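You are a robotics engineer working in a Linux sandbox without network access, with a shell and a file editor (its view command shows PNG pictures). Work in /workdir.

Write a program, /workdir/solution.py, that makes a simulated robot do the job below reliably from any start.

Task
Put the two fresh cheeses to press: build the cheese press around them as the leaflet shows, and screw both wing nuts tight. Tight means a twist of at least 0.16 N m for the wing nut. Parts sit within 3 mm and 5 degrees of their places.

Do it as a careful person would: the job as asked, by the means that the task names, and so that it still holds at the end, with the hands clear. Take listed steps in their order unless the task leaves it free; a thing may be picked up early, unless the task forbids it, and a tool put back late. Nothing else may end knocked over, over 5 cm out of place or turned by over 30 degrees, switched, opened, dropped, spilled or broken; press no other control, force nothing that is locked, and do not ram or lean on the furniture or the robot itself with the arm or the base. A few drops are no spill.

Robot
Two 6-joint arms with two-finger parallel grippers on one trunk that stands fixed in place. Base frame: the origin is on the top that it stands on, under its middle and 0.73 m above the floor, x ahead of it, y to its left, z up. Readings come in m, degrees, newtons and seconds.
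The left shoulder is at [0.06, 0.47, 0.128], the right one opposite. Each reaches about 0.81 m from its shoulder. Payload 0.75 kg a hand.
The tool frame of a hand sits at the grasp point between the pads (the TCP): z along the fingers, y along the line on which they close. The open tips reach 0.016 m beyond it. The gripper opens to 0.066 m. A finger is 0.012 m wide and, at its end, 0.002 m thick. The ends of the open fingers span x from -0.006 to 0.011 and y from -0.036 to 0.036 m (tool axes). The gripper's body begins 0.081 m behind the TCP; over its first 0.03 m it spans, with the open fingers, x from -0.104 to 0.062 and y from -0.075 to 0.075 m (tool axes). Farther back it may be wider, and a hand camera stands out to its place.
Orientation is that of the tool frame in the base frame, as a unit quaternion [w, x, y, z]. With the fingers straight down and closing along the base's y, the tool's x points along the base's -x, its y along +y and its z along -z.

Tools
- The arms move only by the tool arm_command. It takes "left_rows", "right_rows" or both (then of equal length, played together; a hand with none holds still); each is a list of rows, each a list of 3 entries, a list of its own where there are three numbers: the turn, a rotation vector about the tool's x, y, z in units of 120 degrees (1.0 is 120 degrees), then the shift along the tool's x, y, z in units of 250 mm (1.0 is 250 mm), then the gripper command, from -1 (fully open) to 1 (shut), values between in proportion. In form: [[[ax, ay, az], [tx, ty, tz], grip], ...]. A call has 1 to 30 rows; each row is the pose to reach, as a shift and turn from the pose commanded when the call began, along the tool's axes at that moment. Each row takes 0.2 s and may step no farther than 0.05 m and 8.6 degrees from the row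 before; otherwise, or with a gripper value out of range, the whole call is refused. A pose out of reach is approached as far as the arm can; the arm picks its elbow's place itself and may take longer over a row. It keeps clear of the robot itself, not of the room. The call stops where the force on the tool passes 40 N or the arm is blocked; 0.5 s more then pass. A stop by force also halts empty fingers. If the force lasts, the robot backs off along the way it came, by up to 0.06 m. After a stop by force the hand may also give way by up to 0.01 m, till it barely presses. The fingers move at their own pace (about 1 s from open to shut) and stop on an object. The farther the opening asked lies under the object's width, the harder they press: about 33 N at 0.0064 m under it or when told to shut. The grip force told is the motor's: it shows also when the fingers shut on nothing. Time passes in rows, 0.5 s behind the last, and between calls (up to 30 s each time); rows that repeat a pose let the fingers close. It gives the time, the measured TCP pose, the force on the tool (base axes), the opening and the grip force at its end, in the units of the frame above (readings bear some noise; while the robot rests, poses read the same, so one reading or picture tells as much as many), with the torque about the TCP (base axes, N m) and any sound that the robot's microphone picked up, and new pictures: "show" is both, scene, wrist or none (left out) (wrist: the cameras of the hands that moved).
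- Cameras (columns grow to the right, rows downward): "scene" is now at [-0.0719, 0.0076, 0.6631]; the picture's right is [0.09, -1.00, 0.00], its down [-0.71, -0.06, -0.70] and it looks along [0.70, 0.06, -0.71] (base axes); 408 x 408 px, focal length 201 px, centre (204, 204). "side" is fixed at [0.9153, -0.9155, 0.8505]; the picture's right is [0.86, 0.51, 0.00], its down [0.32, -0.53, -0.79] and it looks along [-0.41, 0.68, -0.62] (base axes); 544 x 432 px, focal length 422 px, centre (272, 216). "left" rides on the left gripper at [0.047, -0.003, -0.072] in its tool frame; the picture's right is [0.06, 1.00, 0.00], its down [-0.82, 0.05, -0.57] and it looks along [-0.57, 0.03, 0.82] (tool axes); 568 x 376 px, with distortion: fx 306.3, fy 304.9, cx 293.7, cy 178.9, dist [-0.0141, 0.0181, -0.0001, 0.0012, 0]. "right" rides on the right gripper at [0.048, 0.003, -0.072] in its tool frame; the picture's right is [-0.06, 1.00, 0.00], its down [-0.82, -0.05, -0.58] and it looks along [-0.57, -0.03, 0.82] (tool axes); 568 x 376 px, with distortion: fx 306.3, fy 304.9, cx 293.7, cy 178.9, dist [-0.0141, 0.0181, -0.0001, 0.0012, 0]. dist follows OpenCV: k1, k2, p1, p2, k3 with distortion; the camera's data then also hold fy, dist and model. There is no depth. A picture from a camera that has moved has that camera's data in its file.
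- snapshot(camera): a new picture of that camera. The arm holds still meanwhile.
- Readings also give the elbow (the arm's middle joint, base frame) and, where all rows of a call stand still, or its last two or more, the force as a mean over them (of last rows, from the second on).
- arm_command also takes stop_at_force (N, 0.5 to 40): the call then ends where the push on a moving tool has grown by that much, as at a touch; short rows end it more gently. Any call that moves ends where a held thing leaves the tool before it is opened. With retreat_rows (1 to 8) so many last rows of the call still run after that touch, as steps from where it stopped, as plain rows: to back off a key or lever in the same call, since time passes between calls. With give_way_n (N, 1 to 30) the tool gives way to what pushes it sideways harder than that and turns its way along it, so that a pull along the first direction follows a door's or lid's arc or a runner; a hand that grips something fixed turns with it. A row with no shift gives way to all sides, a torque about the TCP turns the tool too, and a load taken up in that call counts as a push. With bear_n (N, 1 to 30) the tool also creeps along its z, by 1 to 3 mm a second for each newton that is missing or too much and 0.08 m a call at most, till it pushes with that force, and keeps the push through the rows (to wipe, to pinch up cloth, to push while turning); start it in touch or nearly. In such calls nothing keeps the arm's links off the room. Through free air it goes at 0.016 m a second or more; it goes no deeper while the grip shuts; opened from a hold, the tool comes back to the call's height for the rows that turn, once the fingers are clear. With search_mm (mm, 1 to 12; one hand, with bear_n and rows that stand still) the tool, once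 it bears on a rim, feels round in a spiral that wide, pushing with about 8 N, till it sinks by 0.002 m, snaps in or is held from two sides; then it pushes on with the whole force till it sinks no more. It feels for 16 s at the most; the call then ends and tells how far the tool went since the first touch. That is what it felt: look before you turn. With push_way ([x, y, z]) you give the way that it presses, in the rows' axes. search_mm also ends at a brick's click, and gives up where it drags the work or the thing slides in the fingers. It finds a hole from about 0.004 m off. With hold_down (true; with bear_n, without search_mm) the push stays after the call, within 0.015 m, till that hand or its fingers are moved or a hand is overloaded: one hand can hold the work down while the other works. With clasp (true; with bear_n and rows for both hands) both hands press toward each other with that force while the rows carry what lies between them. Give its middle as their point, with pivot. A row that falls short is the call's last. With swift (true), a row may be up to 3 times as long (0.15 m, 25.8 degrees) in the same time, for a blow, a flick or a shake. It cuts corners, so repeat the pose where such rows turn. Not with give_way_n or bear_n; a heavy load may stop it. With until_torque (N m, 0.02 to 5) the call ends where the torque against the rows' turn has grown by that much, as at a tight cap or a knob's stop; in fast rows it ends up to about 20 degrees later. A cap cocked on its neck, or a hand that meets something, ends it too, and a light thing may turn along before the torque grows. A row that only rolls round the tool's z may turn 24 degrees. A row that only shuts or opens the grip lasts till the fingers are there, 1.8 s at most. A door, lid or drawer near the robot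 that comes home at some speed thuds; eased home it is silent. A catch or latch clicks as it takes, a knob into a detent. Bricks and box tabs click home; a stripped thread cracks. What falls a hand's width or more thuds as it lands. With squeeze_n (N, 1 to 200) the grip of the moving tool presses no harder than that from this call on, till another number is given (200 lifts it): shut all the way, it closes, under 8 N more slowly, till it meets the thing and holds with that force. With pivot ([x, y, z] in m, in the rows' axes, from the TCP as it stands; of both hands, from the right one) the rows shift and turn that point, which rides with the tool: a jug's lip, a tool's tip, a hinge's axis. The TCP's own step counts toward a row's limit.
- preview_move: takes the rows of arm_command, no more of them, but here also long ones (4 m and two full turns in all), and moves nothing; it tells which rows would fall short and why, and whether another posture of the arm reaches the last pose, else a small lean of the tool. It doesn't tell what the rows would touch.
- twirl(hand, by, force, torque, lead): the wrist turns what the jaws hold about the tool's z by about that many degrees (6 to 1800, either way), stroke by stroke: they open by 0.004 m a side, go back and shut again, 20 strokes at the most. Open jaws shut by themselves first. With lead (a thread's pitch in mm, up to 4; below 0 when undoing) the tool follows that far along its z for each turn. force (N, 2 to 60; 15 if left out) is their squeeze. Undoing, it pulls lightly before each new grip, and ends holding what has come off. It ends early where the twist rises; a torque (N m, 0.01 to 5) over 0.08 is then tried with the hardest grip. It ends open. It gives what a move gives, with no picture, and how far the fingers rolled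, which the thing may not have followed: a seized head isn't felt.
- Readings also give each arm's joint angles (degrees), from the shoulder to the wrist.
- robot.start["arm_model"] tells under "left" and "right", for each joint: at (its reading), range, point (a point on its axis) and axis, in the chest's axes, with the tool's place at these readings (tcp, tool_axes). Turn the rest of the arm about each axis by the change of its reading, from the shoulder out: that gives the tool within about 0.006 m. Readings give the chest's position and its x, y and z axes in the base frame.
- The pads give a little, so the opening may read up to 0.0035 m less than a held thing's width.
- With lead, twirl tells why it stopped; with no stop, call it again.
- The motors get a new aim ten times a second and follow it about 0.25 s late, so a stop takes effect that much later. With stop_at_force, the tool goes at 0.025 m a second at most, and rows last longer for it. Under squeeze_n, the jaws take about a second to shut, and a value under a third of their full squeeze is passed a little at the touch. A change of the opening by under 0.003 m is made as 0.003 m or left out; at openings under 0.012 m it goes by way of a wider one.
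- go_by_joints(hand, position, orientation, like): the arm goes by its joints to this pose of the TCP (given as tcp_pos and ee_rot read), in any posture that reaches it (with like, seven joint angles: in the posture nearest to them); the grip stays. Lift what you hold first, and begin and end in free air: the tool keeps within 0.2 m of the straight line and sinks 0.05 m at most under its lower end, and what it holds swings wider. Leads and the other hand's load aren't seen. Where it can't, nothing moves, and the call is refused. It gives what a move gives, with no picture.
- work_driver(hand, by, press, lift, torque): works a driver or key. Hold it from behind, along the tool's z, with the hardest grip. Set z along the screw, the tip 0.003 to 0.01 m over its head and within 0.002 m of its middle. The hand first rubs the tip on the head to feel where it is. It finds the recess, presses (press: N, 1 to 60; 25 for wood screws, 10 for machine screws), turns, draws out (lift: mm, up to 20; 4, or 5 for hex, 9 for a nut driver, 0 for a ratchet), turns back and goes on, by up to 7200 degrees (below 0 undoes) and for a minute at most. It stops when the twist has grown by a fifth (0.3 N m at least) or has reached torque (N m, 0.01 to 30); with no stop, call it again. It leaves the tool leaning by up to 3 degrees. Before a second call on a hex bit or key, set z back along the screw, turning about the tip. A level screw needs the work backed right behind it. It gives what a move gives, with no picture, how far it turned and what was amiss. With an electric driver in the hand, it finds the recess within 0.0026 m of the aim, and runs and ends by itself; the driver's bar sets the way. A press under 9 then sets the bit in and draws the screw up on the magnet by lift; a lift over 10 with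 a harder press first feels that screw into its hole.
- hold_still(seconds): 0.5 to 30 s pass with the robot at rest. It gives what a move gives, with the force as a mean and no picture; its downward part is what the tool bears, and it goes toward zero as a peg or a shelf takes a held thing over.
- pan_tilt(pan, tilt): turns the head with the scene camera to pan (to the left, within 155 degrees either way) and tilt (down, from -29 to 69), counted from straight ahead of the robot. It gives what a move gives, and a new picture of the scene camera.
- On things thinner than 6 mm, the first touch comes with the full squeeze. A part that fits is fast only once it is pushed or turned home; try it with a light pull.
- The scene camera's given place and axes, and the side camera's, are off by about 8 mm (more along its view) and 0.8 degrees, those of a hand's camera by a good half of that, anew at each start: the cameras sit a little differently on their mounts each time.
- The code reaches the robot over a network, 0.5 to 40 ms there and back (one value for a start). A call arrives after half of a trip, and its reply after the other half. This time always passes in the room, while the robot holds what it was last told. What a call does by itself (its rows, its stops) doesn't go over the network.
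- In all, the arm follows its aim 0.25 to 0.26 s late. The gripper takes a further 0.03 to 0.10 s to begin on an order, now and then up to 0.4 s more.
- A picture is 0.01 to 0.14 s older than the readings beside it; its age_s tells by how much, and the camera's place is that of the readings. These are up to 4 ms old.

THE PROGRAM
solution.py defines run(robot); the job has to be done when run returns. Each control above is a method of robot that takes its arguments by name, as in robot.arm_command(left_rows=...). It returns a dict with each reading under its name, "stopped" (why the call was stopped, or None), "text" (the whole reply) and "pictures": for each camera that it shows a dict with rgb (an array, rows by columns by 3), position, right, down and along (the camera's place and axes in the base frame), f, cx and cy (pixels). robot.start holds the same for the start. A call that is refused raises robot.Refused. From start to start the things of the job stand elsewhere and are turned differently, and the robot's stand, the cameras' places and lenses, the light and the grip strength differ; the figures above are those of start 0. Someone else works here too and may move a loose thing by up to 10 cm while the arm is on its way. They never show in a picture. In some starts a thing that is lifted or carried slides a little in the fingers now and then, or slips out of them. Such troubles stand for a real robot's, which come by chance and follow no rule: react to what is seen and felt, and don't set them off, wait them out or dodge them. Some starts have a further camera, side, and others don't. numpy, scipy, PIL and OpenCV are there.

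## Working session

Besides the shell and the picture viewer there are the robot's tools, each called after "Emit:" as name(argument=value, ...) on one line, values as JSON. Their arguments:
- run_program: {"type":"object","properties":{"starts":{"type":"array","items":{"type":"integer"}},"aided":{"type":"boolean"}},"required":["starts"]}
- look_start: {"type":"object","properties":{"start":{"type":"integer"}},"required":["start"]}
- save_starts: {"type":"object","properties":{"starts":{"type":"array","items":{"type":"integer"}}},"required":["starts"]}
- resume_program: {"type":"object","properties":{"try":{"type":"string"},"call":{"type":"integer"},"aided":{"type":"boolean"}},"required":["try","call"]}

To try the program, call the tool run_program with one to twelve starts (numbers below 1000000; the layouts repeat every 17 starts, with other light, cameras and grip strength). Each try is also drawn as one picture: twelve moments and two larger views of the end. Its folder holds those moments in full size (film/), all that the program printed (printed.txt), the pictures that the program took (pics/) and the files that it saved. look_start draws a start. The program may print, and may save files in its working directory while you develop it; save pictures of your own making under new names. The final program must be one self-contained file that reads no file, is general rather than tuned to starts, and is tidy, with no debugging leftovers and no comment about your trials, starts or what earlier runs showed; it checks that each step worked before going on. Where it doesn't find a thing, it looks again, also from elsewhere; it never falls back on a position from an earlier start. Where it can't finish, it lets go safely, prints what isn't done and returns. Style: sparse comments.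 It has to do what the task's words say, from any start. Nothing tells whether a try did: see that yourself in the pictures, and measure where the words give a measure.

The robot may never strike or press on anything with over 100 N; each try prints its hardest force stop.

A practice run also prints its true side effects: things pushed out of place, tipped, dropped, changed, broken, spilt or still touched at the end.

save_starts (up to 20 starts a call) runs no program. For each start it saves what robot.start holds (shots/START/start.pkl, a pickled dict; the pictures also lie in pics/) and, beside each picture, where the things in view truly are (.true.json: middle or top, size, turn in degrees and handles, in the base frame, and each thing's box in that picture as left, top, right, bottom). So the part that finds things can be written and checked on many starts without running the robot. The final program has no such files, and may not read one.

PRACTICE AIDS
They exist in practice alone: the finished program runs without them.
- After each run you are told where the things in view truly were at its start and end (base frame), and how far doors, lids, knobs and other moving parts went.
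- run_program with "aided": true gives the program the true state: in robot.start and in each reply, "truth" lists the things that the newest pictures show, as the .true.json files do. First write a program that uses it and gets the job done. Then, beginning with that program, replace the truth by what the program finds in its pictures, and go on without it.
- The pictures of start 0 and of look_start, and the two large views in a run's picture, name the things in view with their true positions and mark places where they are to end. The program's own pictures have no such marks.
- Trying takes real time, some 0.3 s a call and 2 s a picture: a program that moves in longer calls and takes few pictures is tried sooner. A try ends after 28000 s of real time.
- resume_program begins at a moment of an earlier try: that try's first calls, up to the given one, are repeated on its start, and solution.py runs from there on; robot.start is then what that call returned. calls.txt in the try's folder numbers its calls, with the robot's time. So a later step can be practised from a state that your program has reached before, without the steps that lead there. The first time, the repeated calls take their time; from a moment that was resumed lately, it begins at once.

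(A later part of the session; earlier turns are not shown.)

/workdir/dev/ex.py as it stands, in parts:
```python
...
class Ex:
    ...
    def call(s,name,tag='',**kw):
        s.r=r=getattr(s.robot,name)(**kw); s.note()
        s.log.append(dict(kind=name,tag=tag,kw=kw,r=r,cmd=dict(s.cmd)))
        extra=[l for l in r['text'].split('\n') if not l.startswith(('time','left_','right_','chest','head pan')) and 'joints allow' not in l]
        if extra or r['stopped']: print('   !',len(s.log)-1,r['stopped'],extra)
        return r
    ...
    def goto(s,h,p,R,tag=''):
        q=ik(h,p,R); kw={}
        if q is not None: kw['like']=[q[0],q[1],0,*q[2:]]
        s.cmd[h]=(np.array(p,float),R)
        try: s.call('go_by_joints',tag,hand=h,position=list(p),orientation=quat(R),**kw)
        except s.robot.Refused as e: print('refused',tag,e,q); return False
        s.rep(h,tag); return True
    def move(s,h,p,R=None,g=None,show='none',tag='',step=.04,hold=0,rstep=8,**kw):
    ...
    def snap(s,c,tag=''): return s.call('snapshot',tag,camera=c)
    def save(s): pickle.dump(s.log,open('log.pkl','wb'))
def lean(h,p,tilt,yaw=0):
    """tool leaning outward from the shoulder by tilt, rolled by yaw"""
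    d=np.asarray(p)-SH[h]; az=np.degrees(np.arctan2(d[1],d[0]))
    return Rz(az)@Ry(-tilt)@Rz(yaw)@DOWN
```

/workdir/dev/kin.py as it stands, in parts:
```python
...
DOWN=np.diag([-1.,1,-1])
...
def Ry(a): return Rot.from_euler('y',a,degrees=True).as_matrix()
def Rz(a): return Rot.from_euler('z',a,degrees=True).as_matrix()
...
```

```bash
cd /workdir; cat > dev/mont.py <<'E'
import cv2,sys,numpy as np
def mont(ims,cols,out,scale=1,rot=False,labels=None):
    L=[]
    for i,f in enumerate(ims):
        im=cv2.imread(f) if isinstance(f,str) else np.ascontiguousarray(f[...,::-1])
        if rot: im=cv2.rotate(im,cv2.ROTATE_180)
        if scale!=1: im=cv2.resize(im,None,fx=scale,fy=scale,interpolation=cv2.INTER_CUBIC if scale>1 else cv2.INTER_AREA)
        lab=labels[i] if labels else (f.split('/')[-1][:-4] if isinstance(f,str) else str(i))
        cv2.putText(im,str(lab),(3,14),0,.5,(0,255,255),1); L.append(im)
    H=max(i.shape[0] for i in L);W=max(i.shape[1] for i in L)
    L=[np.pad(i,((0,H-i.shape[0]),(0,W-i.shape[1]),(0,0))) for i in L]
    while len(L)%cols: L.append(np.zeros_like(L[0]))
    cv2.imwrite(out,np.vstack([np.hstack(L[i:i+cols]) for i in range(0,len(L),cols)]))
if __name__=='__main__':
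    mont(sys.argv[4:],int(sys.argv[1]),'/workdir/dev/m.png',float(sys.argv[2]),sys.argv[3]=='r')
E
cd runs/004_start7/pics; python3 /workdir/dev/mont.py 2 1.5 r 003_left.png 006_left.png 010_left.png 017_left.png 023_right.png 025_right.png
```

```text
(no output)
```

View /workdir/dev/m.png

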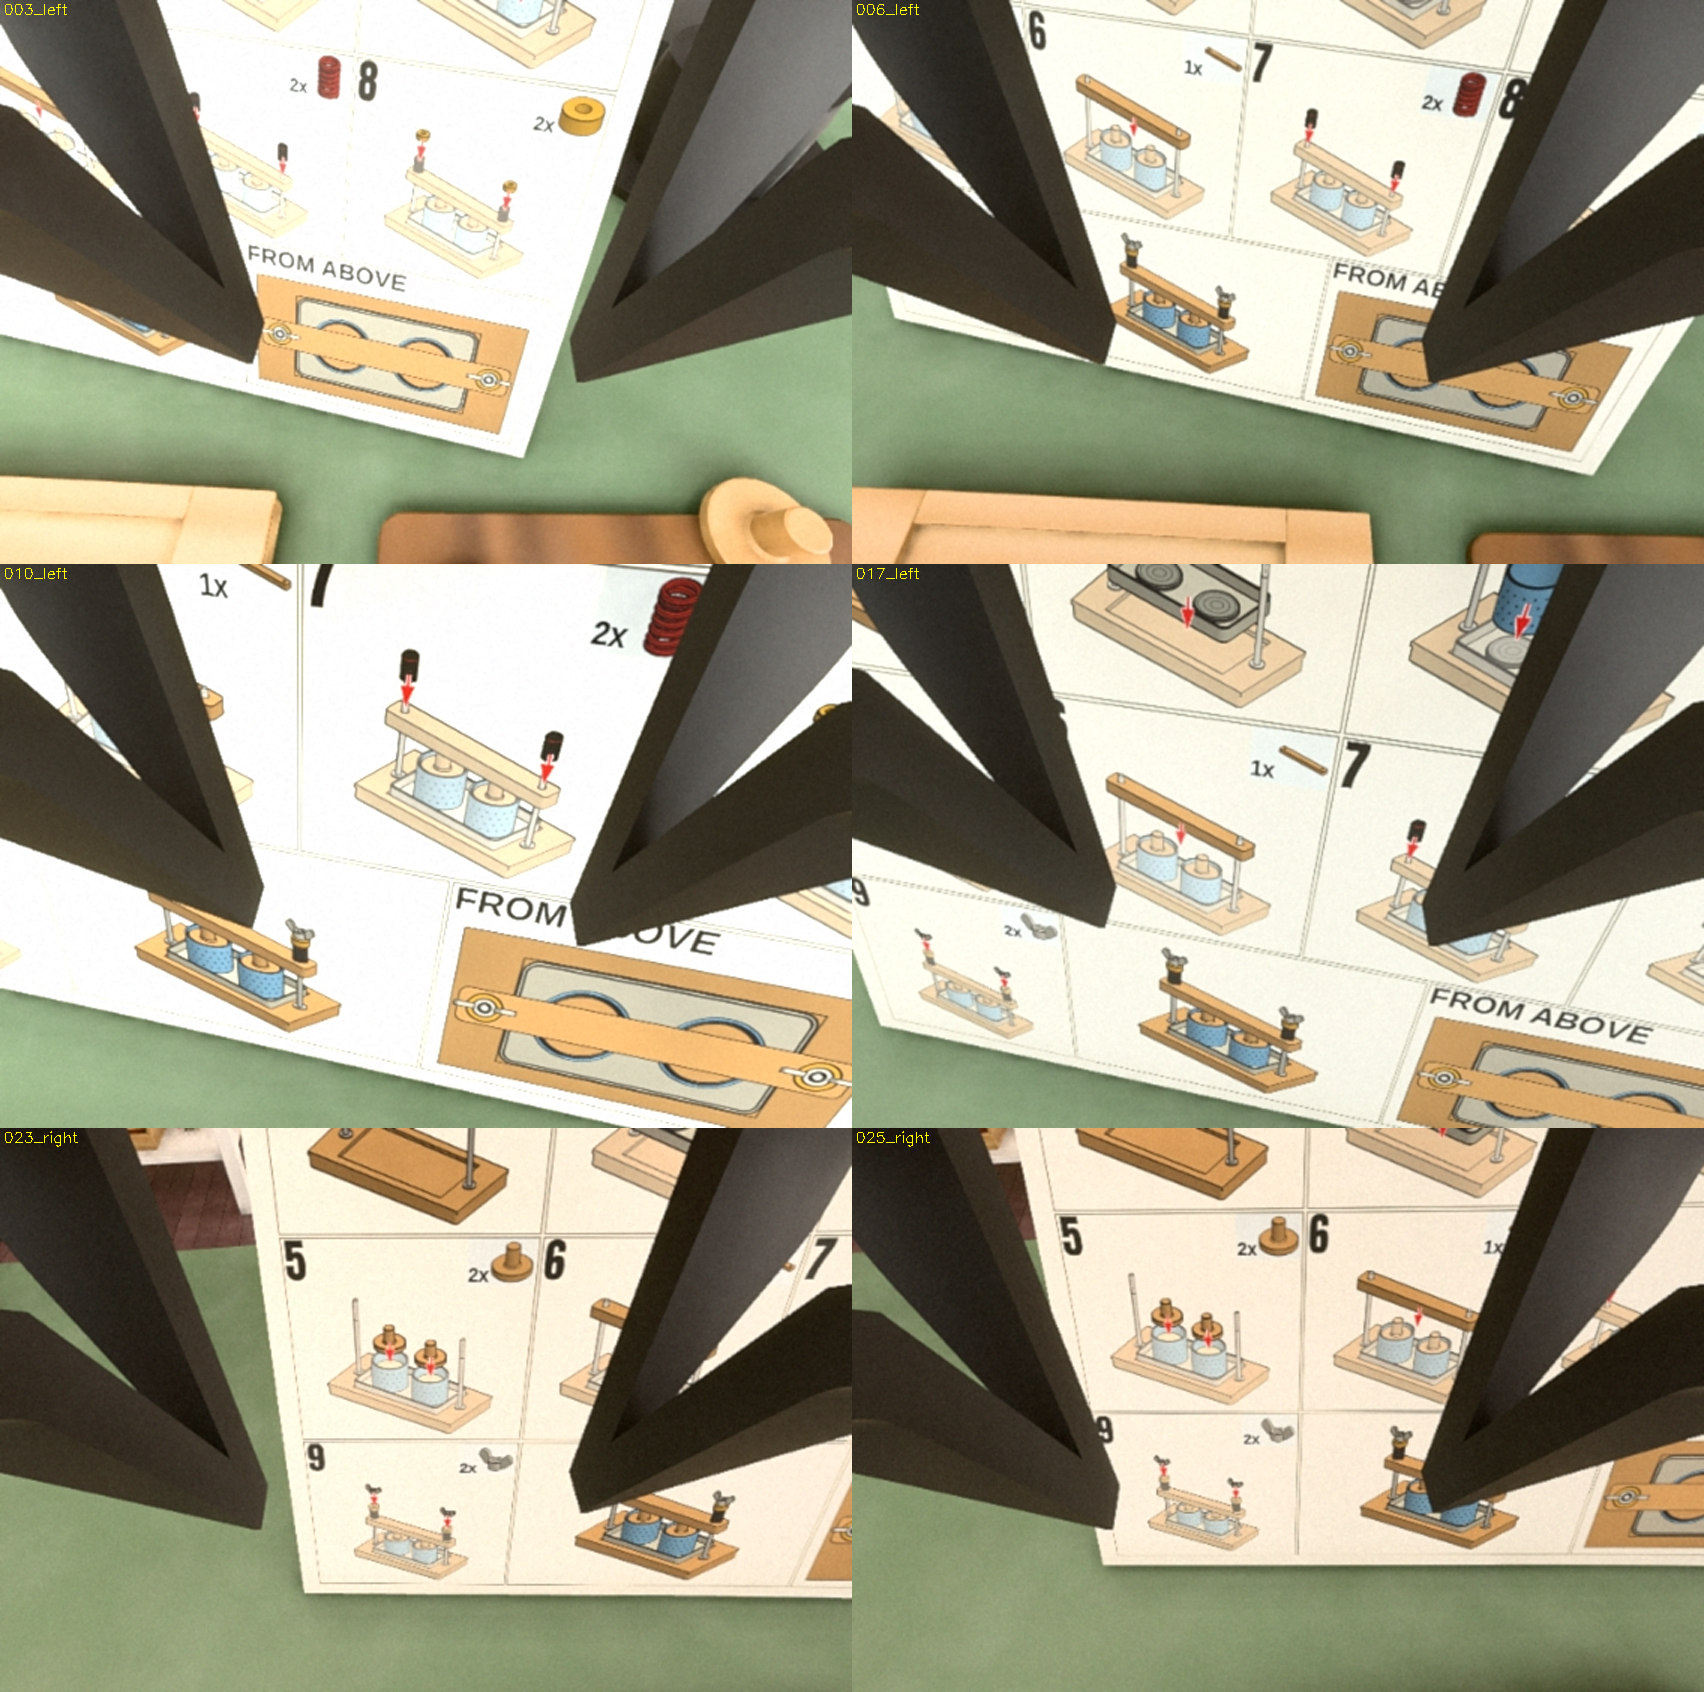

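```bash
cd /workdir; cat >> dev/ex.py <<'E'
np.set_printoptions(suppress=True,linewidth=200)
import json,glob
def alltruth(s):
    th={}
    for f in glob.glob(f'/workdir/shots/{s%17}/pics/*.true.json'):
        for t in json.load(open(f))['things']: th[(t['name'],tuple(t['centre']))]=t
    return list(th.values())
CAMP=np.array([.0475,0,-.072]); CAMA=np.array([-.574,0,.818])
def view(e,h,target,dist,tilt,yaw=0,tag='',off=(0,0,0)):
    R=lean(h,target,tilt,yaw); p=np.asarray(target)-R@(CAMP+CAMA*dist)+off
    if e.goto(h,p,R,tag): e.snap(h,tag)
E
sed -i "s/and 'joints allow' not in l\]/and 'joints allow' not in l and l!='taken']/" dev/ex.py
cat > solution.py <<'E'
import sys; sys.path.insert(0,'/workdir/dev')
from ex import *
def run(robot):
    e=Ex(robot); T=e.truth
    try:
        e.goto('left',[.36,.35,.2],DOWN)
        for n in ('whey pan','press bar'):
            for t in list(T[n]):
                view(e,'right',t['centre'],.22,0,0,n)
                view(e,'right',t['centre'],.18,-15,0,n)
        for n in ('wing nut','spring collar','press spring'):
            for t in list(T[n]):
                view(e,'right',t['centre'],.13,20,0,n)
        e.goto('right',[.36,-.42,.2],DOWN)
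        for n in ('cheese follower','fresh cheese','cheese hoop'):
            for t in list(T[n]):
                view(e,'left',t['centre'],.17,20,0,n)
        e.goto('left',[.36,.3,.22],lean('left',[.36,.3,.22],20))
        view(e,'left',[.429,.048,.03],.33,20,0,'base')
        view(e,'left',[.429,.153,.15],.12,30,0,'rod')
        view(e,'left',[.429,.153,.13],.14,50,0,'rod')
    finally: e.save()
E
```

```text
(no output)
```

Emit:
run_program(starts=[7], aided=true)

```text
start 7: the program ran to its end; ended at 39 s after 53 calls; force stops 0; side effects: none; picture: runs/005_start7/film.png
truly, at the start (base frame, m): cheese press base middle [0.429, 0.048, 0.08], turned 91.0 degrees; whey pan middle [0.47, -0.295, 0.019], turned -180.0 degrees; press bar middle [0.525, -0.17, 0.019], turned -180.0 degrees; cheese hoop middle [0.606, 0.275, 0.034], turned -162.0 degrees; fresh cheese middle [0.496, 0.247, 0.025], turned 63.0 degrees; cheese follower middle [0.42, 0.264, 0.028], turned 94.0 degrees; press spring middle [0.665, -0.367, 0.025], turned -144.0 degrees; spring collar middle [0.645, -0.29, 0.015], turned 90.0 degrees; cheese hoop middle [0.664, 0.468, 0.03], turned -175.0 degrees; fresh cheese middle [0.504, 0.424, 0.025], turned -20.0 degrees; cheese follower middle [0.369, 0.406, 0.028], turned -17.0 degrees; press spring middle [0.542, -0.4, 0.009], turned 178.0 degrees; spring collar middle [0.593, -0.29, 0.015], turned 90.0 degrees; wing nut middle [0.472, -0.375, 0.009], turned -156.0 degrees; wing nut middle [0.593, -0.238, 0.021], turned 90.0 degrees; leaflet middle [0.208, 0.105, 0.133], turned 81.0 degrees
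truly, at the end (base frame, m): cheese press base middle [0.429, 0.048, 0.08], turned 91.0 degrees; whey pan middle [0.45, -0.392, 0.016], turned 176.0 degrees; press bar middle [0.66, -0.197, 0.019], turned -172.0 degrees; cheese hoop middle [0.606, 0.275, 0.034], turned -162.0 degrees; fresh cheese middle [0.496, 0.247, 0.025], turned 63.0 degrees; cheese follower middle [0.443, 0.317, 0.028], turned 95.0 degrees; press spring middle [0.791, -0.376, 0.025], turned -137.0 degrees; spring collar middle [0.766, -0.299, 0.015], turned 97.0 degrees; cheese hoop middle [0.664, 0.468, 0.03], turned -175.0 degrees; fresh cheese middle [0.504, 0.424, 0.025], turned -20.0 degrees; cheese follower middle [0.369, 0.406, 0.028], turned -17.0 degrees; press spring middle [0.498, -0.456, 0.009], turned -4.0 degrees; spring collar middle [0.715, -0.306, 0.015], turned 73.0 degrees; wing nut middle [0.458, -0.442, 0.008], turned 149.0 degrees; wing nut middle [0.708, -0.255, 0.021], turned 76.0 degrees; leaflet middle [0.208, 0.105, 0.133], turned 81.0 degrees
  0.  64.6 -0.2]
28 press spring r t 19.7 p [ 0.5131 -0.4115  0.0324] err [ 4.  -1.6 -0.6] [ 0.2 -0.3 -0.6] F [3.7, -0.3, 5.1] M [0.18, 0.03, -0.04] w 0.066 0.1 q [  7.4  17.2 109.    0.1  33.5   0.3]
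30 press spring r t 22.2 p [ 0.7136 -0.3847  0.0328] err [ -5.5   3.9 -15.2] [-0.2  2.1  0.4] F [-4.8, -0.4, 0.2] M [0.01, 0.04, 0.06] w 0.066 0.1 q [ 7.4 67.2 16.5  0.1 78.5 -0.1]
32 press spring r t 24.7 p [ 0.5343 -0.4087  0.0322] err [ 4.2  1.  -0.8] [ 0.2 -0.1 -0.4] F [4.6, 1.0, 6.8] M [0.24, 0.07, -0.06] w 0.066 0.1 q [  7.3  20.5 103.6   0.1  35.8   0.2]
34  r t 26.4 p [ 0.362  -0.4213  0.1941] err [ 2.  -1.3 -5.9] [-0.2  1.   0.1] F [1.7, 1.0, 0.9] M [-0.01, -0.06, 0.01] w 0.066 0.1 q [  9.1  -8.9 106.5   0.   83.5   9. ]
35 cheese follower l t 28.0 p [0.3595 0.3016 0.0724] err [ 0.3  2.8 -1.5] [0.2 0.4 0.4] F [1.1, -0.2, 1.2] M [0.03, 0.03, 0.03] w 0.066 0.0 q [ 29.4  -5.4 130.3   0.1  35.7  -0.1]
37 cheese follower l t 29.1 p [0.2999 0.4194 0.0711] err [-0.6 -0.8 -2.8] [-0.1  0.7 -0.1] F [0.4, -0.5, -0.3] M [-0.04, -0.01, -0.01] w 0.066 0.1 q [ 11.8 -24.7 148.2   0.3  37.1  -0.2]
39 fresh cheese l t 30.5 p [0.4275 0.2834 0.0632] err [-6.2  4.5 -7.7] [0.6 1.5 0.2] F [-1.7, 0.4, -0.2] M [-0.02, -0.03, 0.02] w 0.066 0.0 q [ 26.9   7.5 115.8   0.1  38.3  -0.1]
41 fresh cheese l t 31.6 p [0.4326 0.4305 0.0624] err [-1.8 -0.7 -8.5] [ 0.1  1.3 -0.3] F [2.4, 0.2, -0.7] M [0.0, 0.03, 0.06] w 0.066 0.1 q [  6.    1.5 124.2   0.   35.7  -0.1]
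43 cheese hoop l t 33.0 p [0.5335 0.3015 0.0696] err [ -6.6   3.  -10.3] [0.3 1.3 0.1] F [-3.2, 2.0, -0.7] M [0.0, -0.02, 0.01] w 0.066 0.1 q [19.5 21.7 93.1  0.3 46.6 -0.2]
45 cheese hoop l t 34.1 p [0.5875 0.4691 0.0651] err [ -6.5   0.9 -10.8] [ 0.2  1.4 -0. ] F [-3.2, 1.0, 0.2] M [-0.01, -0.05, 0.01] w 0.066 0.1 q [ 0.1 26.5 86.1 -0.2 48.8 -0.1]
47  l t 35.7 p [0.3629 0.301  0.2135] err [ 2.9  1.  -6.5] [0.7 1.2 0.2] F [2.7, -1.5, 1.6] M [-0.04, -0.04, -0.05] w 0.066 0.1 q [ 29.2 -14.1 110.    0.   65.5  -0.2]
48 base l t 36.8 p [0.2971 0.201  0.1655] err [ 0.4  1.6 -2. ] [0.2 0.2 0.2] F [1.3, 0.3, 0.7] M [0.01, 0.05, 0.02] w 0.066 0.0 q [ 48.6 -10.8 116.3   0.   54.8  -0.1]
50 rod l t 37.7 p [0.3989 0.1771 0.1516] err [ -6.1   3.5 -10.4] [ 1.3  1.5 -0.2] F [-1.5, 1.8, 0.4] M [0.02, 0.01, 0.03] w 0.066 0.0 q [ 40.9   2.1 106.8   0.   43.1   0. ]
52 rod l t 39.2 p [0.3862 0.1869 0.1216] err [ -2.1  -1.1 -10.6] [ 1.2  1.1 -0.5] F [1.2, -0.6, -0.3] M [0.0, 0.01, -0.02] w 0.066 0.1 q [ 40.9  -3.6 129.7   0.7   5.7  -1. ]
```

```bash
cd /workdir; d=$(ls -d runs/*|tail -1); cd $d/pics; ls *.png | tail -n +5; python3 /workdir/dev/mont.py 3 1 r $(ls *.png | tail -n +5| head -12)
```

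```text
003_right.png
005_right.png
007_right.png
010_right.png
012_right.png
014_right.png
016_right.png
019_right.png
021_right.png
023_right.png
025_right.png
028_right.png
030_right.png
032_right.png
035_right.png
037_right.png
041_left.png
043_left.png
045_left.png
047_left.png
050_left.png
052_left.png
055_left.png
057_left.png
060_left.png
```

View /workdir/dev/m.png

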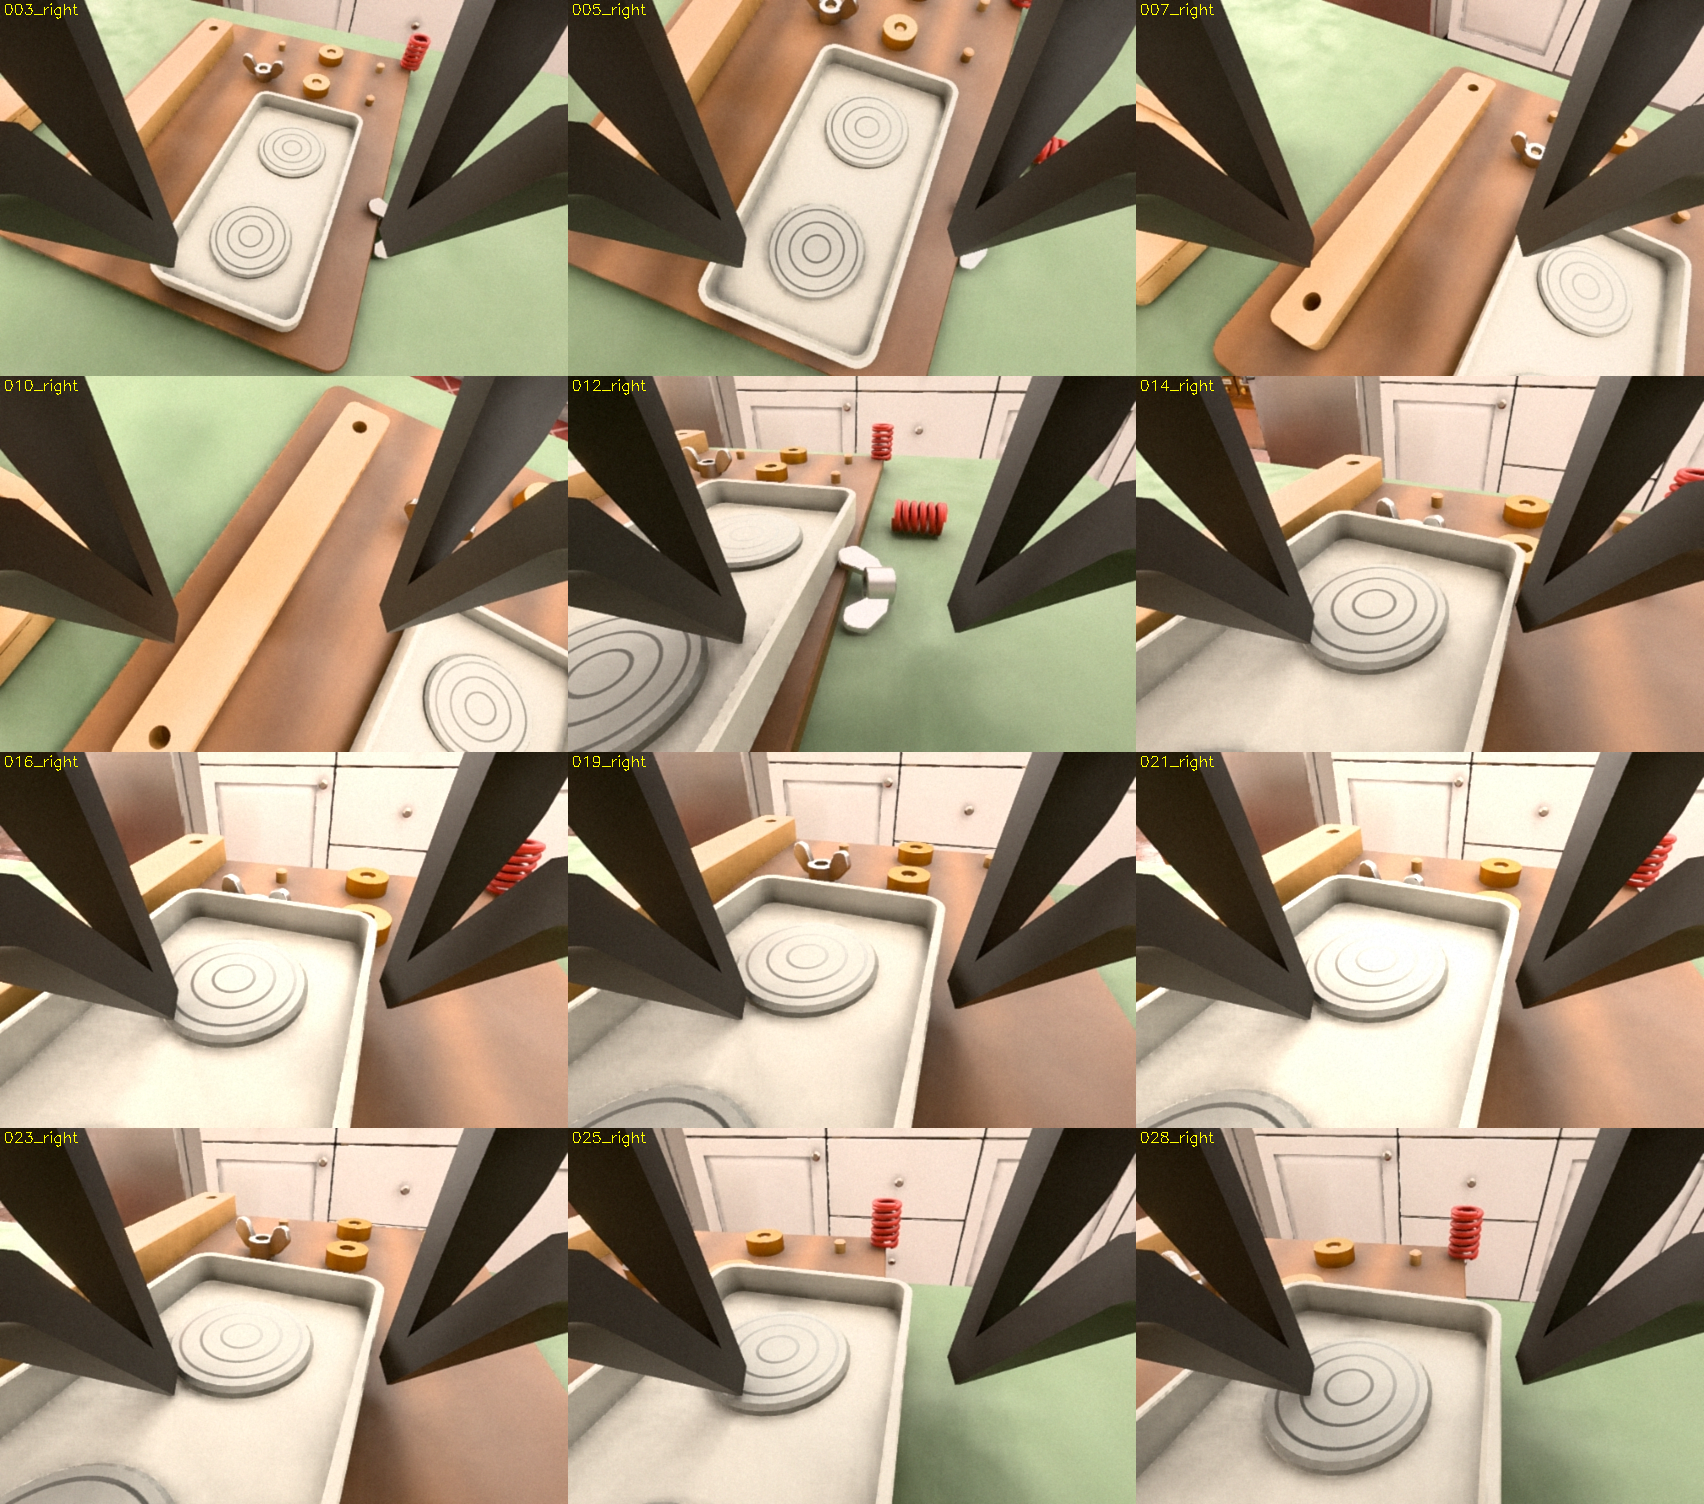

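```bash
cd /workdir; d=$(ls -d runs/*|tail -1); cd $d/pics; python3 /workdir/dev/mont.py 3 1 r $(ls *.png | tail -n 9)
```

```text
(no output)
```

View /workdir/dev/m.png

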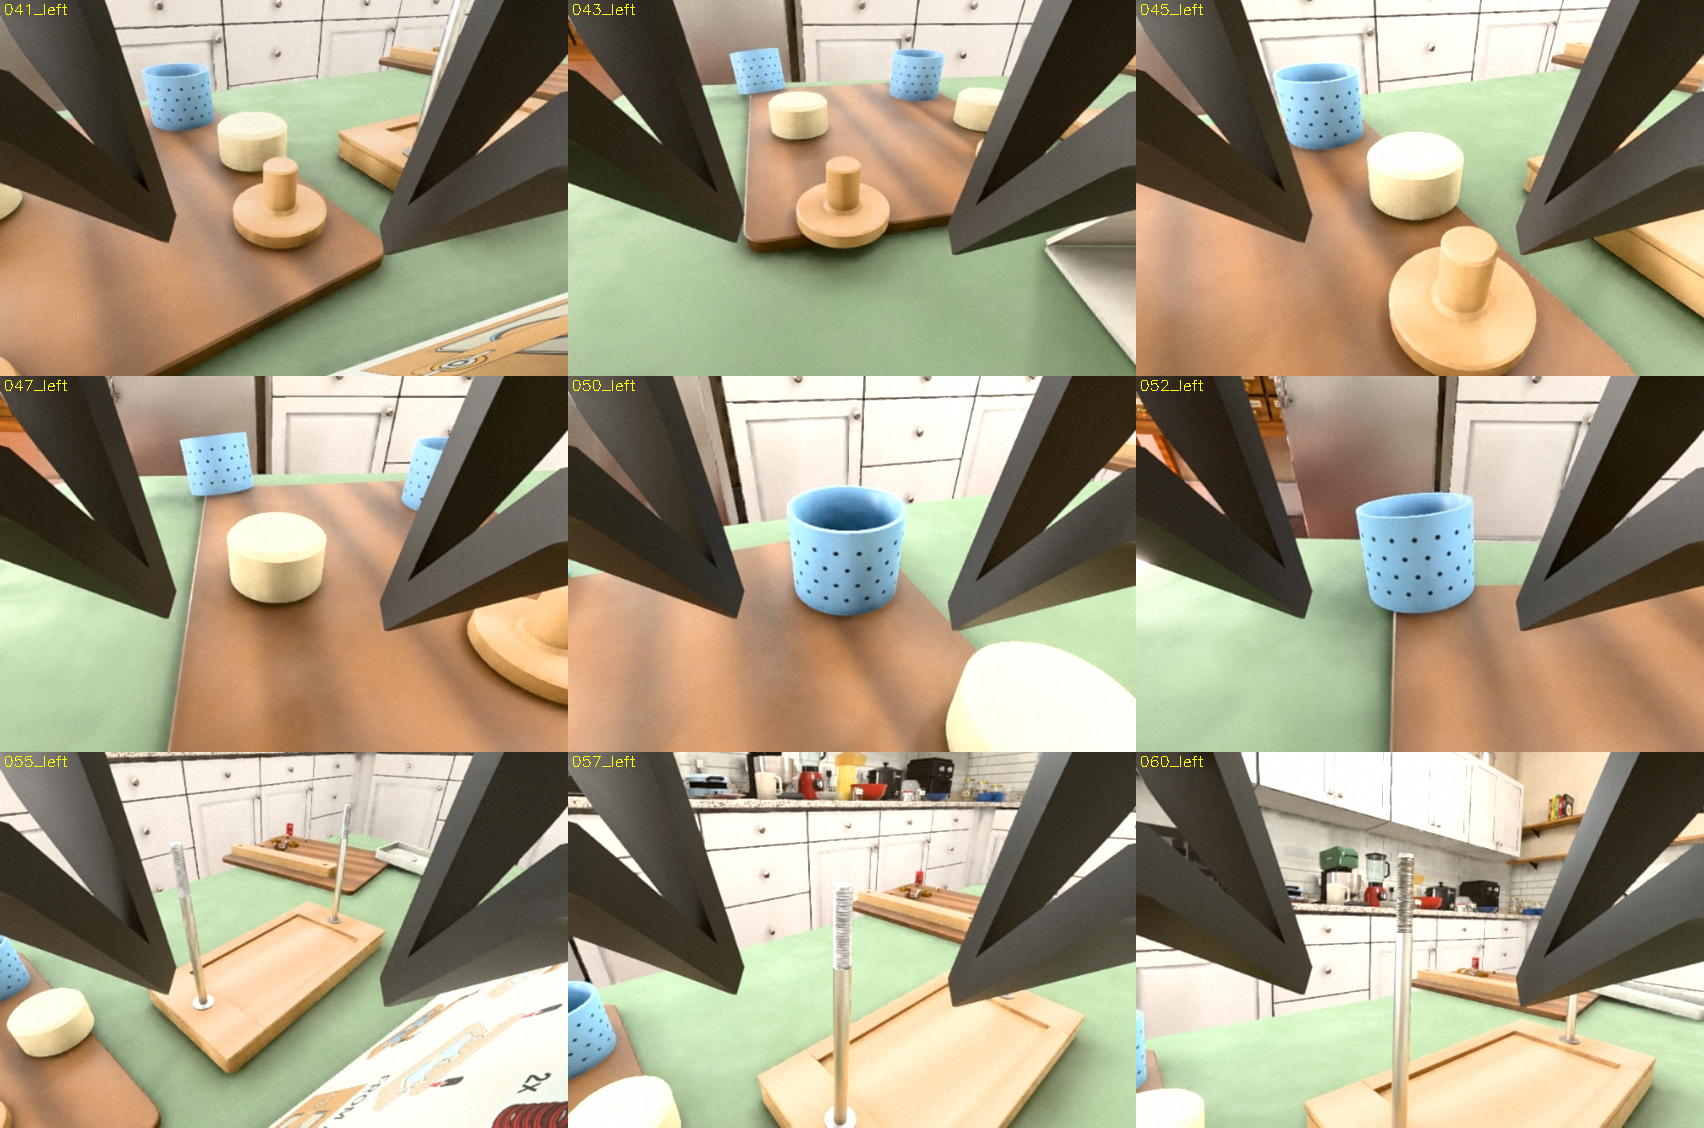

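```bash
cd /workdir; cat > solution.py <<'E'
import sys; sys.path.insert(0,'/workdir/dev')
from ex import *
def run(robot):
    e=Ex(robot); T=e.truth
    try:
        e.goto('left',[.42,.25,.2],lean('left',[.42,.25,.2],10))
        e.goto('right',[.42,-.2,.24],Rz(80)@Ry(-55)@DOWN)
        L=np.array([.45,.18,.2])
        for yaw in (-90,-45,0,45,90):
            e.goto('left',L,Rz(yaw)@DOWN); e.snap('right','grip')
        e.move('left',L,g=1,hold=6); e.snap('right','grip'); e.snap('left','shut')
        e.goto('left',L,Rz(0)@DOWN);e.snap('right','grip')
        e.move('left',L,g=0,hold=6,show='wrist')
        e.move('left',L,g=-1,hold=6)
        p=np.array([.45,.25,.15]); e.goto('left',p,DOWN)
        for ax in range(3):
            for d in (2,4,6,8,10,8,6,4,2,0):
                e.move('left',p+np.eye(3)[ax]*d*1e-3,tag='fine%d'%ax)
        rod=np.array([.427,.153,.15]); R=Rz(-20)@Ry(-30)@DOWN
        e.goto('left',rod+[0,0,.06],R)
        e.move('left',rod+[0,0,.005],R,show='wrist')
        e.move('left',rod+[0,0,.005],R,g=1,hold=6,show='wrist')
        e.move('left',rod+[0.04,0,.005],R,step=.005,hold=2,show='both');print(T['cheese press base'][-1])
        e.move('left',rod+[0.04,-.05,.005],R,step=.005,hold=2,show='both');print(T['cheese press base'][-1])
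        e.move('left',rod+[0.14,-.1,.005],R,step=.005,hold=2,show='both');print(T['cheese press base'][-1])
        e.move('left',rod+[0.14,-.1,.005],R,g=-1,hold=6)
        e.move('left',rod+[0.08,-.05,.06],R)
    finally: e.save()
E
```

```text
(no output)
```

Emit:
run_program(starts=[7], aided=true)

```text
start 7: the program ran to its end; ended at 62 s after 58 calls; force stops 0; side effects: none; picture: runs/006_start7/film.png
truly, at the start (base frame, m): cheese press base middle [0.429, 0.048, 0.08], turned 91.0 degrees; whey pan middle [0.47, -0.295, 0.019], turned -180.0 degrees; press bar middle [0.525, -0.17, 0.019], turned -180.0 degrees; cheese hoop middle [0.606, 0.275, 0.034], turned -162.0 degrees; fresh cheese middle [0.496, 0.247, 0.025], turned 63.0 degrees; cheese follower middle [0.42, 0.264, 0.028], turned 94.0 degrees; press spring middle [0.665, -0.367, 0.025], turned -144.0 degrees; spring collar middle [0.645, -0.29, 0.015], turned 90.0 degrees; cheese hoop middle [0.664, 0.468, 0.03], turned -175.0 degrees; fresh cheese middle [0.504, 0.424, 0.025], turned -20.0 degrees; cheese follower middle [0.369, 0.406, 0.028], turned -17.0 degrees; press spring middle [0.542, -0.4, 0.009], turned 178.0 degrees; spring collar middle [0.593, -0.29, 0.015], turned 90.0 degrees; wing nut middle [0.472, -0.375, 0.009], turned -156.0 degrees; wing nut middle [0.593, -0.238, 0.021], turned 90.0 degrees; leaflet middle [0.208, 0.105, 0.133], turned 81.0 degrees
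truly, at the end (base frame, m): cheese press base middle [0.422, 0.04, 0.08], turned 93.0 degrees; whey pan middle [0.47, -0.295, 0.019], turned -180.0 degrees; press bar middle [0.525, -0.17, 0.019], turned -180.0 degrees; cheese hoop middle [0.606, 0.275, 0.034], turned -162.0 degrees; fresh cheese middle [0.496, 0.247, 0.025], turned 63.0 degrees; cheese follower middle [0.42, 0.264, 0.028], turned 94.0 degrees; press spring middle [0.665, -0.367, 0.025], turned -144.0 degrees; spring collar middle [0.645, -0.29, 0.015], turned 90.0 degrees; cheese hoop middle [0.664, 0.468, 0.03], turned -175.0 degrees; fresh cheese middle [0.504, 0.424, 0.025], turned -20.0 degrees; cheese follower middle [0.369, 0.406, 0.028], turned -17.0 degrees; press spring middle [0.542, -0.4, 0.009], turned 178.0 degrees; spring collar middle [0.593, -0.29, 0.015], turned 90.0 degrees; wing nut middle [0.472, -0.375, 0.009], turned -156.0 degrees; wing nut middle [0.593, -0.238, 0.021], turned 90.0 degrees; press bar board middle [0.525, -0.25, 0.009], turned 90.0 degrees
e2 l t 41.2 p [0.4504 0.2518 0.1471] err [ 0.4  1.8 -6.9] [0.5 1.  0.1] F [0.7, -0.1, 0.5] M [0.04, 0.03, -0.04] w 0.066 0.0 q [29.2 19.1 79.5  0.  82.6 29.2]
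49 fine2 l t 41.9 p [0.4508 0.2514 0.1462] err [ 0.8  1.4 -5.8] [0.5 0.8 0.1] F [1.1, -0.2, 0.8] M [0.0, 0.03, -0.02] w 0.066 0.1 q [29.2 19.1 79.6  0.  82.2 29.2]
50 fine2 l t 42.6 p [0.45   0.2517 0.1435] err [ 0.   1.7 -6.5] [0.5 0.9 0.1] F [1.3, -0.4, 0.6] M [0.01, 0.0, -0.04] w 0.066 0.0 q [29.2 19.1 80.2  0.  81.8 29.2]
51  l t 43.8 p [0.4361 0.1653 0.197 ] err [  9.1  12.3 -13. ] [2.  1.3 1.5] F [2.1, 1.4, 1.2] M [-0.05, 0.02, -0.12] w 0.0654 0.1 q [ 44.4   8.2  90.1 -15.6  57.4  31. ]
52  l t 44.7 p [0.4263 0.1539 0.1516] err [-0.7  0.9 -3.4] [ 0.6  0.5 -0. ] F [0.3, -0.5, 1.1] M [0.04, 0.03, -0.02] w 0.066 0.1 q [ 46.    9.4  97.8 -17.3  47.5  34.7]
53  l t 47.4 p [0.4201 0.1465 0.15  ] err [-6.9 -6.5 -5. ] [ 0.3  0.5 -0.9] F [-2.5, -0.6, 6.1] M [-0.02, 0.08, 0.01] w 0.0072 33.3 q [ 47.    9.5  98.  -17.1  47.1  34.9]
54  l t 50.0 p [0.461  0.148  0.1595] err [-6.  -5.   4.5] [-0.8  0.  -0.1] F [-6.1, 3.0, 10.5] M [-0.26, 0.22, 0.09] w 0.0072 33.3 q [ 42.9  13.5  90.8 -14.3  48.1  29.9]
{'name': 'cheese press base', 'centre': [0.446, 0.042, 0.094], 'size': [0.25, 0.12, 0.161], 'yaw': 93.0, 'tilt': 15, 'foot_top_z': [0.0, 0.187]}
   ! 55 stopped in row 6 (left hand): the held thing left the tool; the commanded pose is now the measured one ['stopped in row 6 (left hand): the held thing left the tool; the commanded pose is now the measured one']
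55  l t 51.5 p [0.4647 0.1357 0.1432] err [ -2.3  32.7 -11.8] [0.9 1.3 0. ] F [-2.4, 1.9, -0.3] M [-0.02, -0.05, -0.02] w 0.0 22.6 q [ 43.9  17.5  87.5 -15.2  49.8  31. ]
{'name': 'cheese press base', 'centre': [0.422, 0.04, 0.08], 'size': [0.25, 0.12, 0.161], 'yaw': 93.0, 'tilt': 0, 'foot_top_z': [0.0, 0.161]}
56  l t 57.0 p [0.5621 0.0839 0.1412] err [ -4.9  30.9 -13.8] [0.8 1.4 0. ] F [-3.7, 3.5, -0.3] M [-0.02, -0.02, 0.01] w 0.0 22.5 q [ 40.7  41.6  47.5 -11.1  64.5  23. ]
{'name': 'cheese press base', 'centre': [0.422, 0.04, 0.08], 'size': [0.25, 0.12, 0.161], 'yaw': 93.0, 'tilt': 0, 'foot_top_z': [0.0, 0.161]}
57  l t 60.6 p [0.5613 0.0848 0.1405] err [ -5.7  31.8 -14.5] [1.  1.5 0. ] F [0.1, 0.3, 0.1] M [-0.01, 0.04, -0.02] w 0.066 0.0 q [ 40.7  41.6  47.6 -11.   64.8  23. ]
58  l t 61.7 p [0.5079 0.1318 0.1915] err [  0.9  28.8 -18.5] [ 1.2  1.6 -0.2] F [3.0, -2.4, 0.8] M [0.03, -0.01, -0.04] w 0.066 0.0 q [ 40.6  23.2  69.3 -11.2  61.6  23.2]
```

```bash
cd /workdir; d=$(ls -d runs/*|tail -1); grep fine $d/printed.txt | cut -c1-120; cd $d/pics; python3 /workdir/dev/mont.py 3 1 r $(ls *.png | tail -n +5| head -12)
```

```text
21 fine0 l t 21.8 p [0.4496 0.2491 0.1357] err [ -2.4  -0.9 -14.3] [1.  1.8 0.1] F [0.8, -1.3, 0.0] M [-0.01, 0.02, 0.02
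22 fine0 l t 22.5 p [0.4494 0.2494 0.1362] err [ -4.6  -0.6 -13.8] [1.  1.8 0.1] F [-0.6, 0.3, -1.3] M [-0.01, -0.06, 0.
23 fine0 l t 23.2 p [0.4512 0.2499 0.1386] err [ -4.8  -0.1 -11.4] [0.9 1.6 0.1] F [-2.4, 1.7, -2.0] M [0.0, -0.04, 0.03
24 fine0 l t 24.0 p [0.4531 0.2501 0.1404] err [-4.9  0.1 -9.6] [0.8 1.4 0.1] F [-2.2, 0.4, -1.3] M [0.0, -0.02, 0.01] w
25 fine0 l t 24.7 p [0.4549 0.2501 0.1407] err [-5.1  0.1 -9.3] [0.7 1.3 0.1] F [-2.8, 0.7, -0.5] M [-0.02, 0.0, 0.03] w
26 fine0 l t 25.4 p [0.455  0.2501 0.1407] err [-3.   0.1 -9.3] [0.7 1.3 0.1] F [-1.3, 0.0, -0.8] M [0.01, 0.0, 0.02] w 
27 fine0 l t 26.1 p [0.4553 0.25   0.1407] err [-0.7  0.  -9.3] [0.7 1.3 0.1] F [1.4, -1.5, 0.3] M [-0.01, -0.01, 0.0] w
28 fine0 l t 26.8 p [0.4544 0.2506 0.1387] err [  0.4   0.6 -11.3] [0.8 1.4 0.1] F [2.3, -0.3, 1.4] M [0.01, 0.03, 0.01]
29 fine0 l t 27.6 p [0.4526 0.2515 0.1359] err [  0.6   1.5 -14.1] [1.  1.7 0.2] F [3.1, -2.5, 0.5] M [-0.01, 0.02, 0.03
30 fine0 l t 28.3 p [0.451  0.2522 0.1354] err [  1.    2.2 -14.6] [1.  1.8 0.1] F [3.4, -1.4, -0.2] M [0.03, 0.02, 0.0]
31 fine1 l t 29.0 p [0.45   0.2528 0.1359] err [  0.    0.8 -14.1] [1.  1.7 0.1] F [2.7, -0.5, 0.5] M [0.02, 0.03, -0.01
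32 fine1 l t 29.7 p [0.4491 0.2533 0.1362] err [ -0.9  -0.7 -13.8] [0.9 1.7 0.1] F [3.9, -1.8, 0.4] M [-0.02, 0.02, 0.04
33 fine1 l t 30.4 p [0.4483 0.2539 0.1362] err [ -1.7  -2.1 -13.8] [1.  1.7 0.1] F [2.4, -2.0, -0.3] M [0.01, 0.02, 0.03
34 fine1 l t 31.1 p [0.4482 0.2556 0.1366] err [ -1.8  -2.4 -13.4] [1.  1.7 0.2] F [2.0, -1.3, -0.3] M [-0.01, 0.01, 0.0
35 fine1 l t 31.9 p [0.4484 0.2572 0.1364] err [ -1.6  -2.8 -13.6] [0.9 1.7 0.1] F [2.2, -2.7, 0.6] M [0.03, -0.01, 0.04
36 fine1 l t 32.6 p [0.4484 0.2577 0.136 ] err [ -1.6  -0.3 -14. ] [0.9 1.7 0.1] F [1.9, -1.6, 1.1] M [0.01, -0.03, 0.06
37 fine1 l t 33.3 p [0.4482 0.2579 0.1361] err [ -1.8   1.9 -13.9] [1.  1.8 0.1] F [1.2, -0.9, -0.1] M [-0.04, -0.06, 0.
38 fine1 l t 34.0 p [0.4479 0.258  0.1363] err [ -2.1   4.  -13.7] [1.  1.9 0.1] F [-1.0, 0.0, -0.2] M [-0.02, -0.05, -0
39 fine1 l t 34.7 p [0.4472 0.2568 0.1373] err [ -2.8   4.8 -12.7] [1.  1.9 0.1] F [-0.5, 0.9, -1.2] M [-0.02, -0.02, 0.
40 fine1 l t 35.4 p [0.4473 0.254  0.1393] err [ -2.7   4.  -10.7] [0.9 1.6 0.1] F [-2.5, 1.7, -1.1] M [0.04, -0.01, -0.
41 fine2 l t 36.1 p [0.4473 0.2537 0.1401] err [ -2.7   3.7 -11.9] [0.9 1.6 0.1] F [-1.9, 0.3, -0.9] M [0.01, -0.02, -0.
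42 fine2 l t 36.9 p [0.4472 0.2535 0.1424] err [ -2.8   3.5 -11.6] [0.9 1.7 0.1] F [-2.3, 1.2, 0.0] M [-0.03, -0.03, -0.
43 fine2 l t 37.6 p [0.447  0.2536 0.1427] err [ -3.    3.6 -13.3] [1.  1.8 0.1] F [-1.4, 1.4, -1.7] M [-0.02, -0.06, -0
44 fine2 l t 38.3 p [0.4476 0.2536 0.1451] err [ -2.4   3.6 -12.9] [1.  1.8 0.1] F [-1.5, 0.6, -1.1] M [0.0, -0.03, -0.0
45 fine2 l t 39.0 p [0.4476 0.2535 0.1469] err [ -2.4   3.5 -13.1] [1.  1.8 0.1] F [-0.7, 1.2, -0.5] M [0.03, -0.02, -0.
46 fine2 l t 39.7 p [0.4482 0.2531 0.1472] err [ -1.8   3.1 -10.8] [0.9 1.6 0.1] F [0.7, 0.7, -1.2] M [0.02, 0.03, -0.03
47 fine2 l t 40.5 p [0.4492 0.2524 0.1471] err [-0.8  2.4 -8.9] [0.7 1.4 0.1] F [-1.0, 0.4, 0.5] M [0.04, 0.05, -0.03] w
48 fine2 l t 41.2 p [0.4504 0.2518 0.1471] err [ 0.4  1.8 -6.9] [0.5 1.  0.1] F [0.7, -0.1, 0.5] M [0.04, 0.03, -0.04] w
49 fine2 l t 41.9 p [0.4508 0.2514 0.1462] err [ 0.8  1.4 -5.8] [0.5 0.8 0.1] F [1.1, -0.2, 0.8] M [0.0, 0.03, -0.02] w 
50 fine2 l t 42.6 p [0.45   0.2517 0.1435] err [ 0.   1.7 -6.5] [0.5 0.9 0.1] F [1.3, -0.4, 0.6] M [0.01, 0.0, -0.04] w 
```

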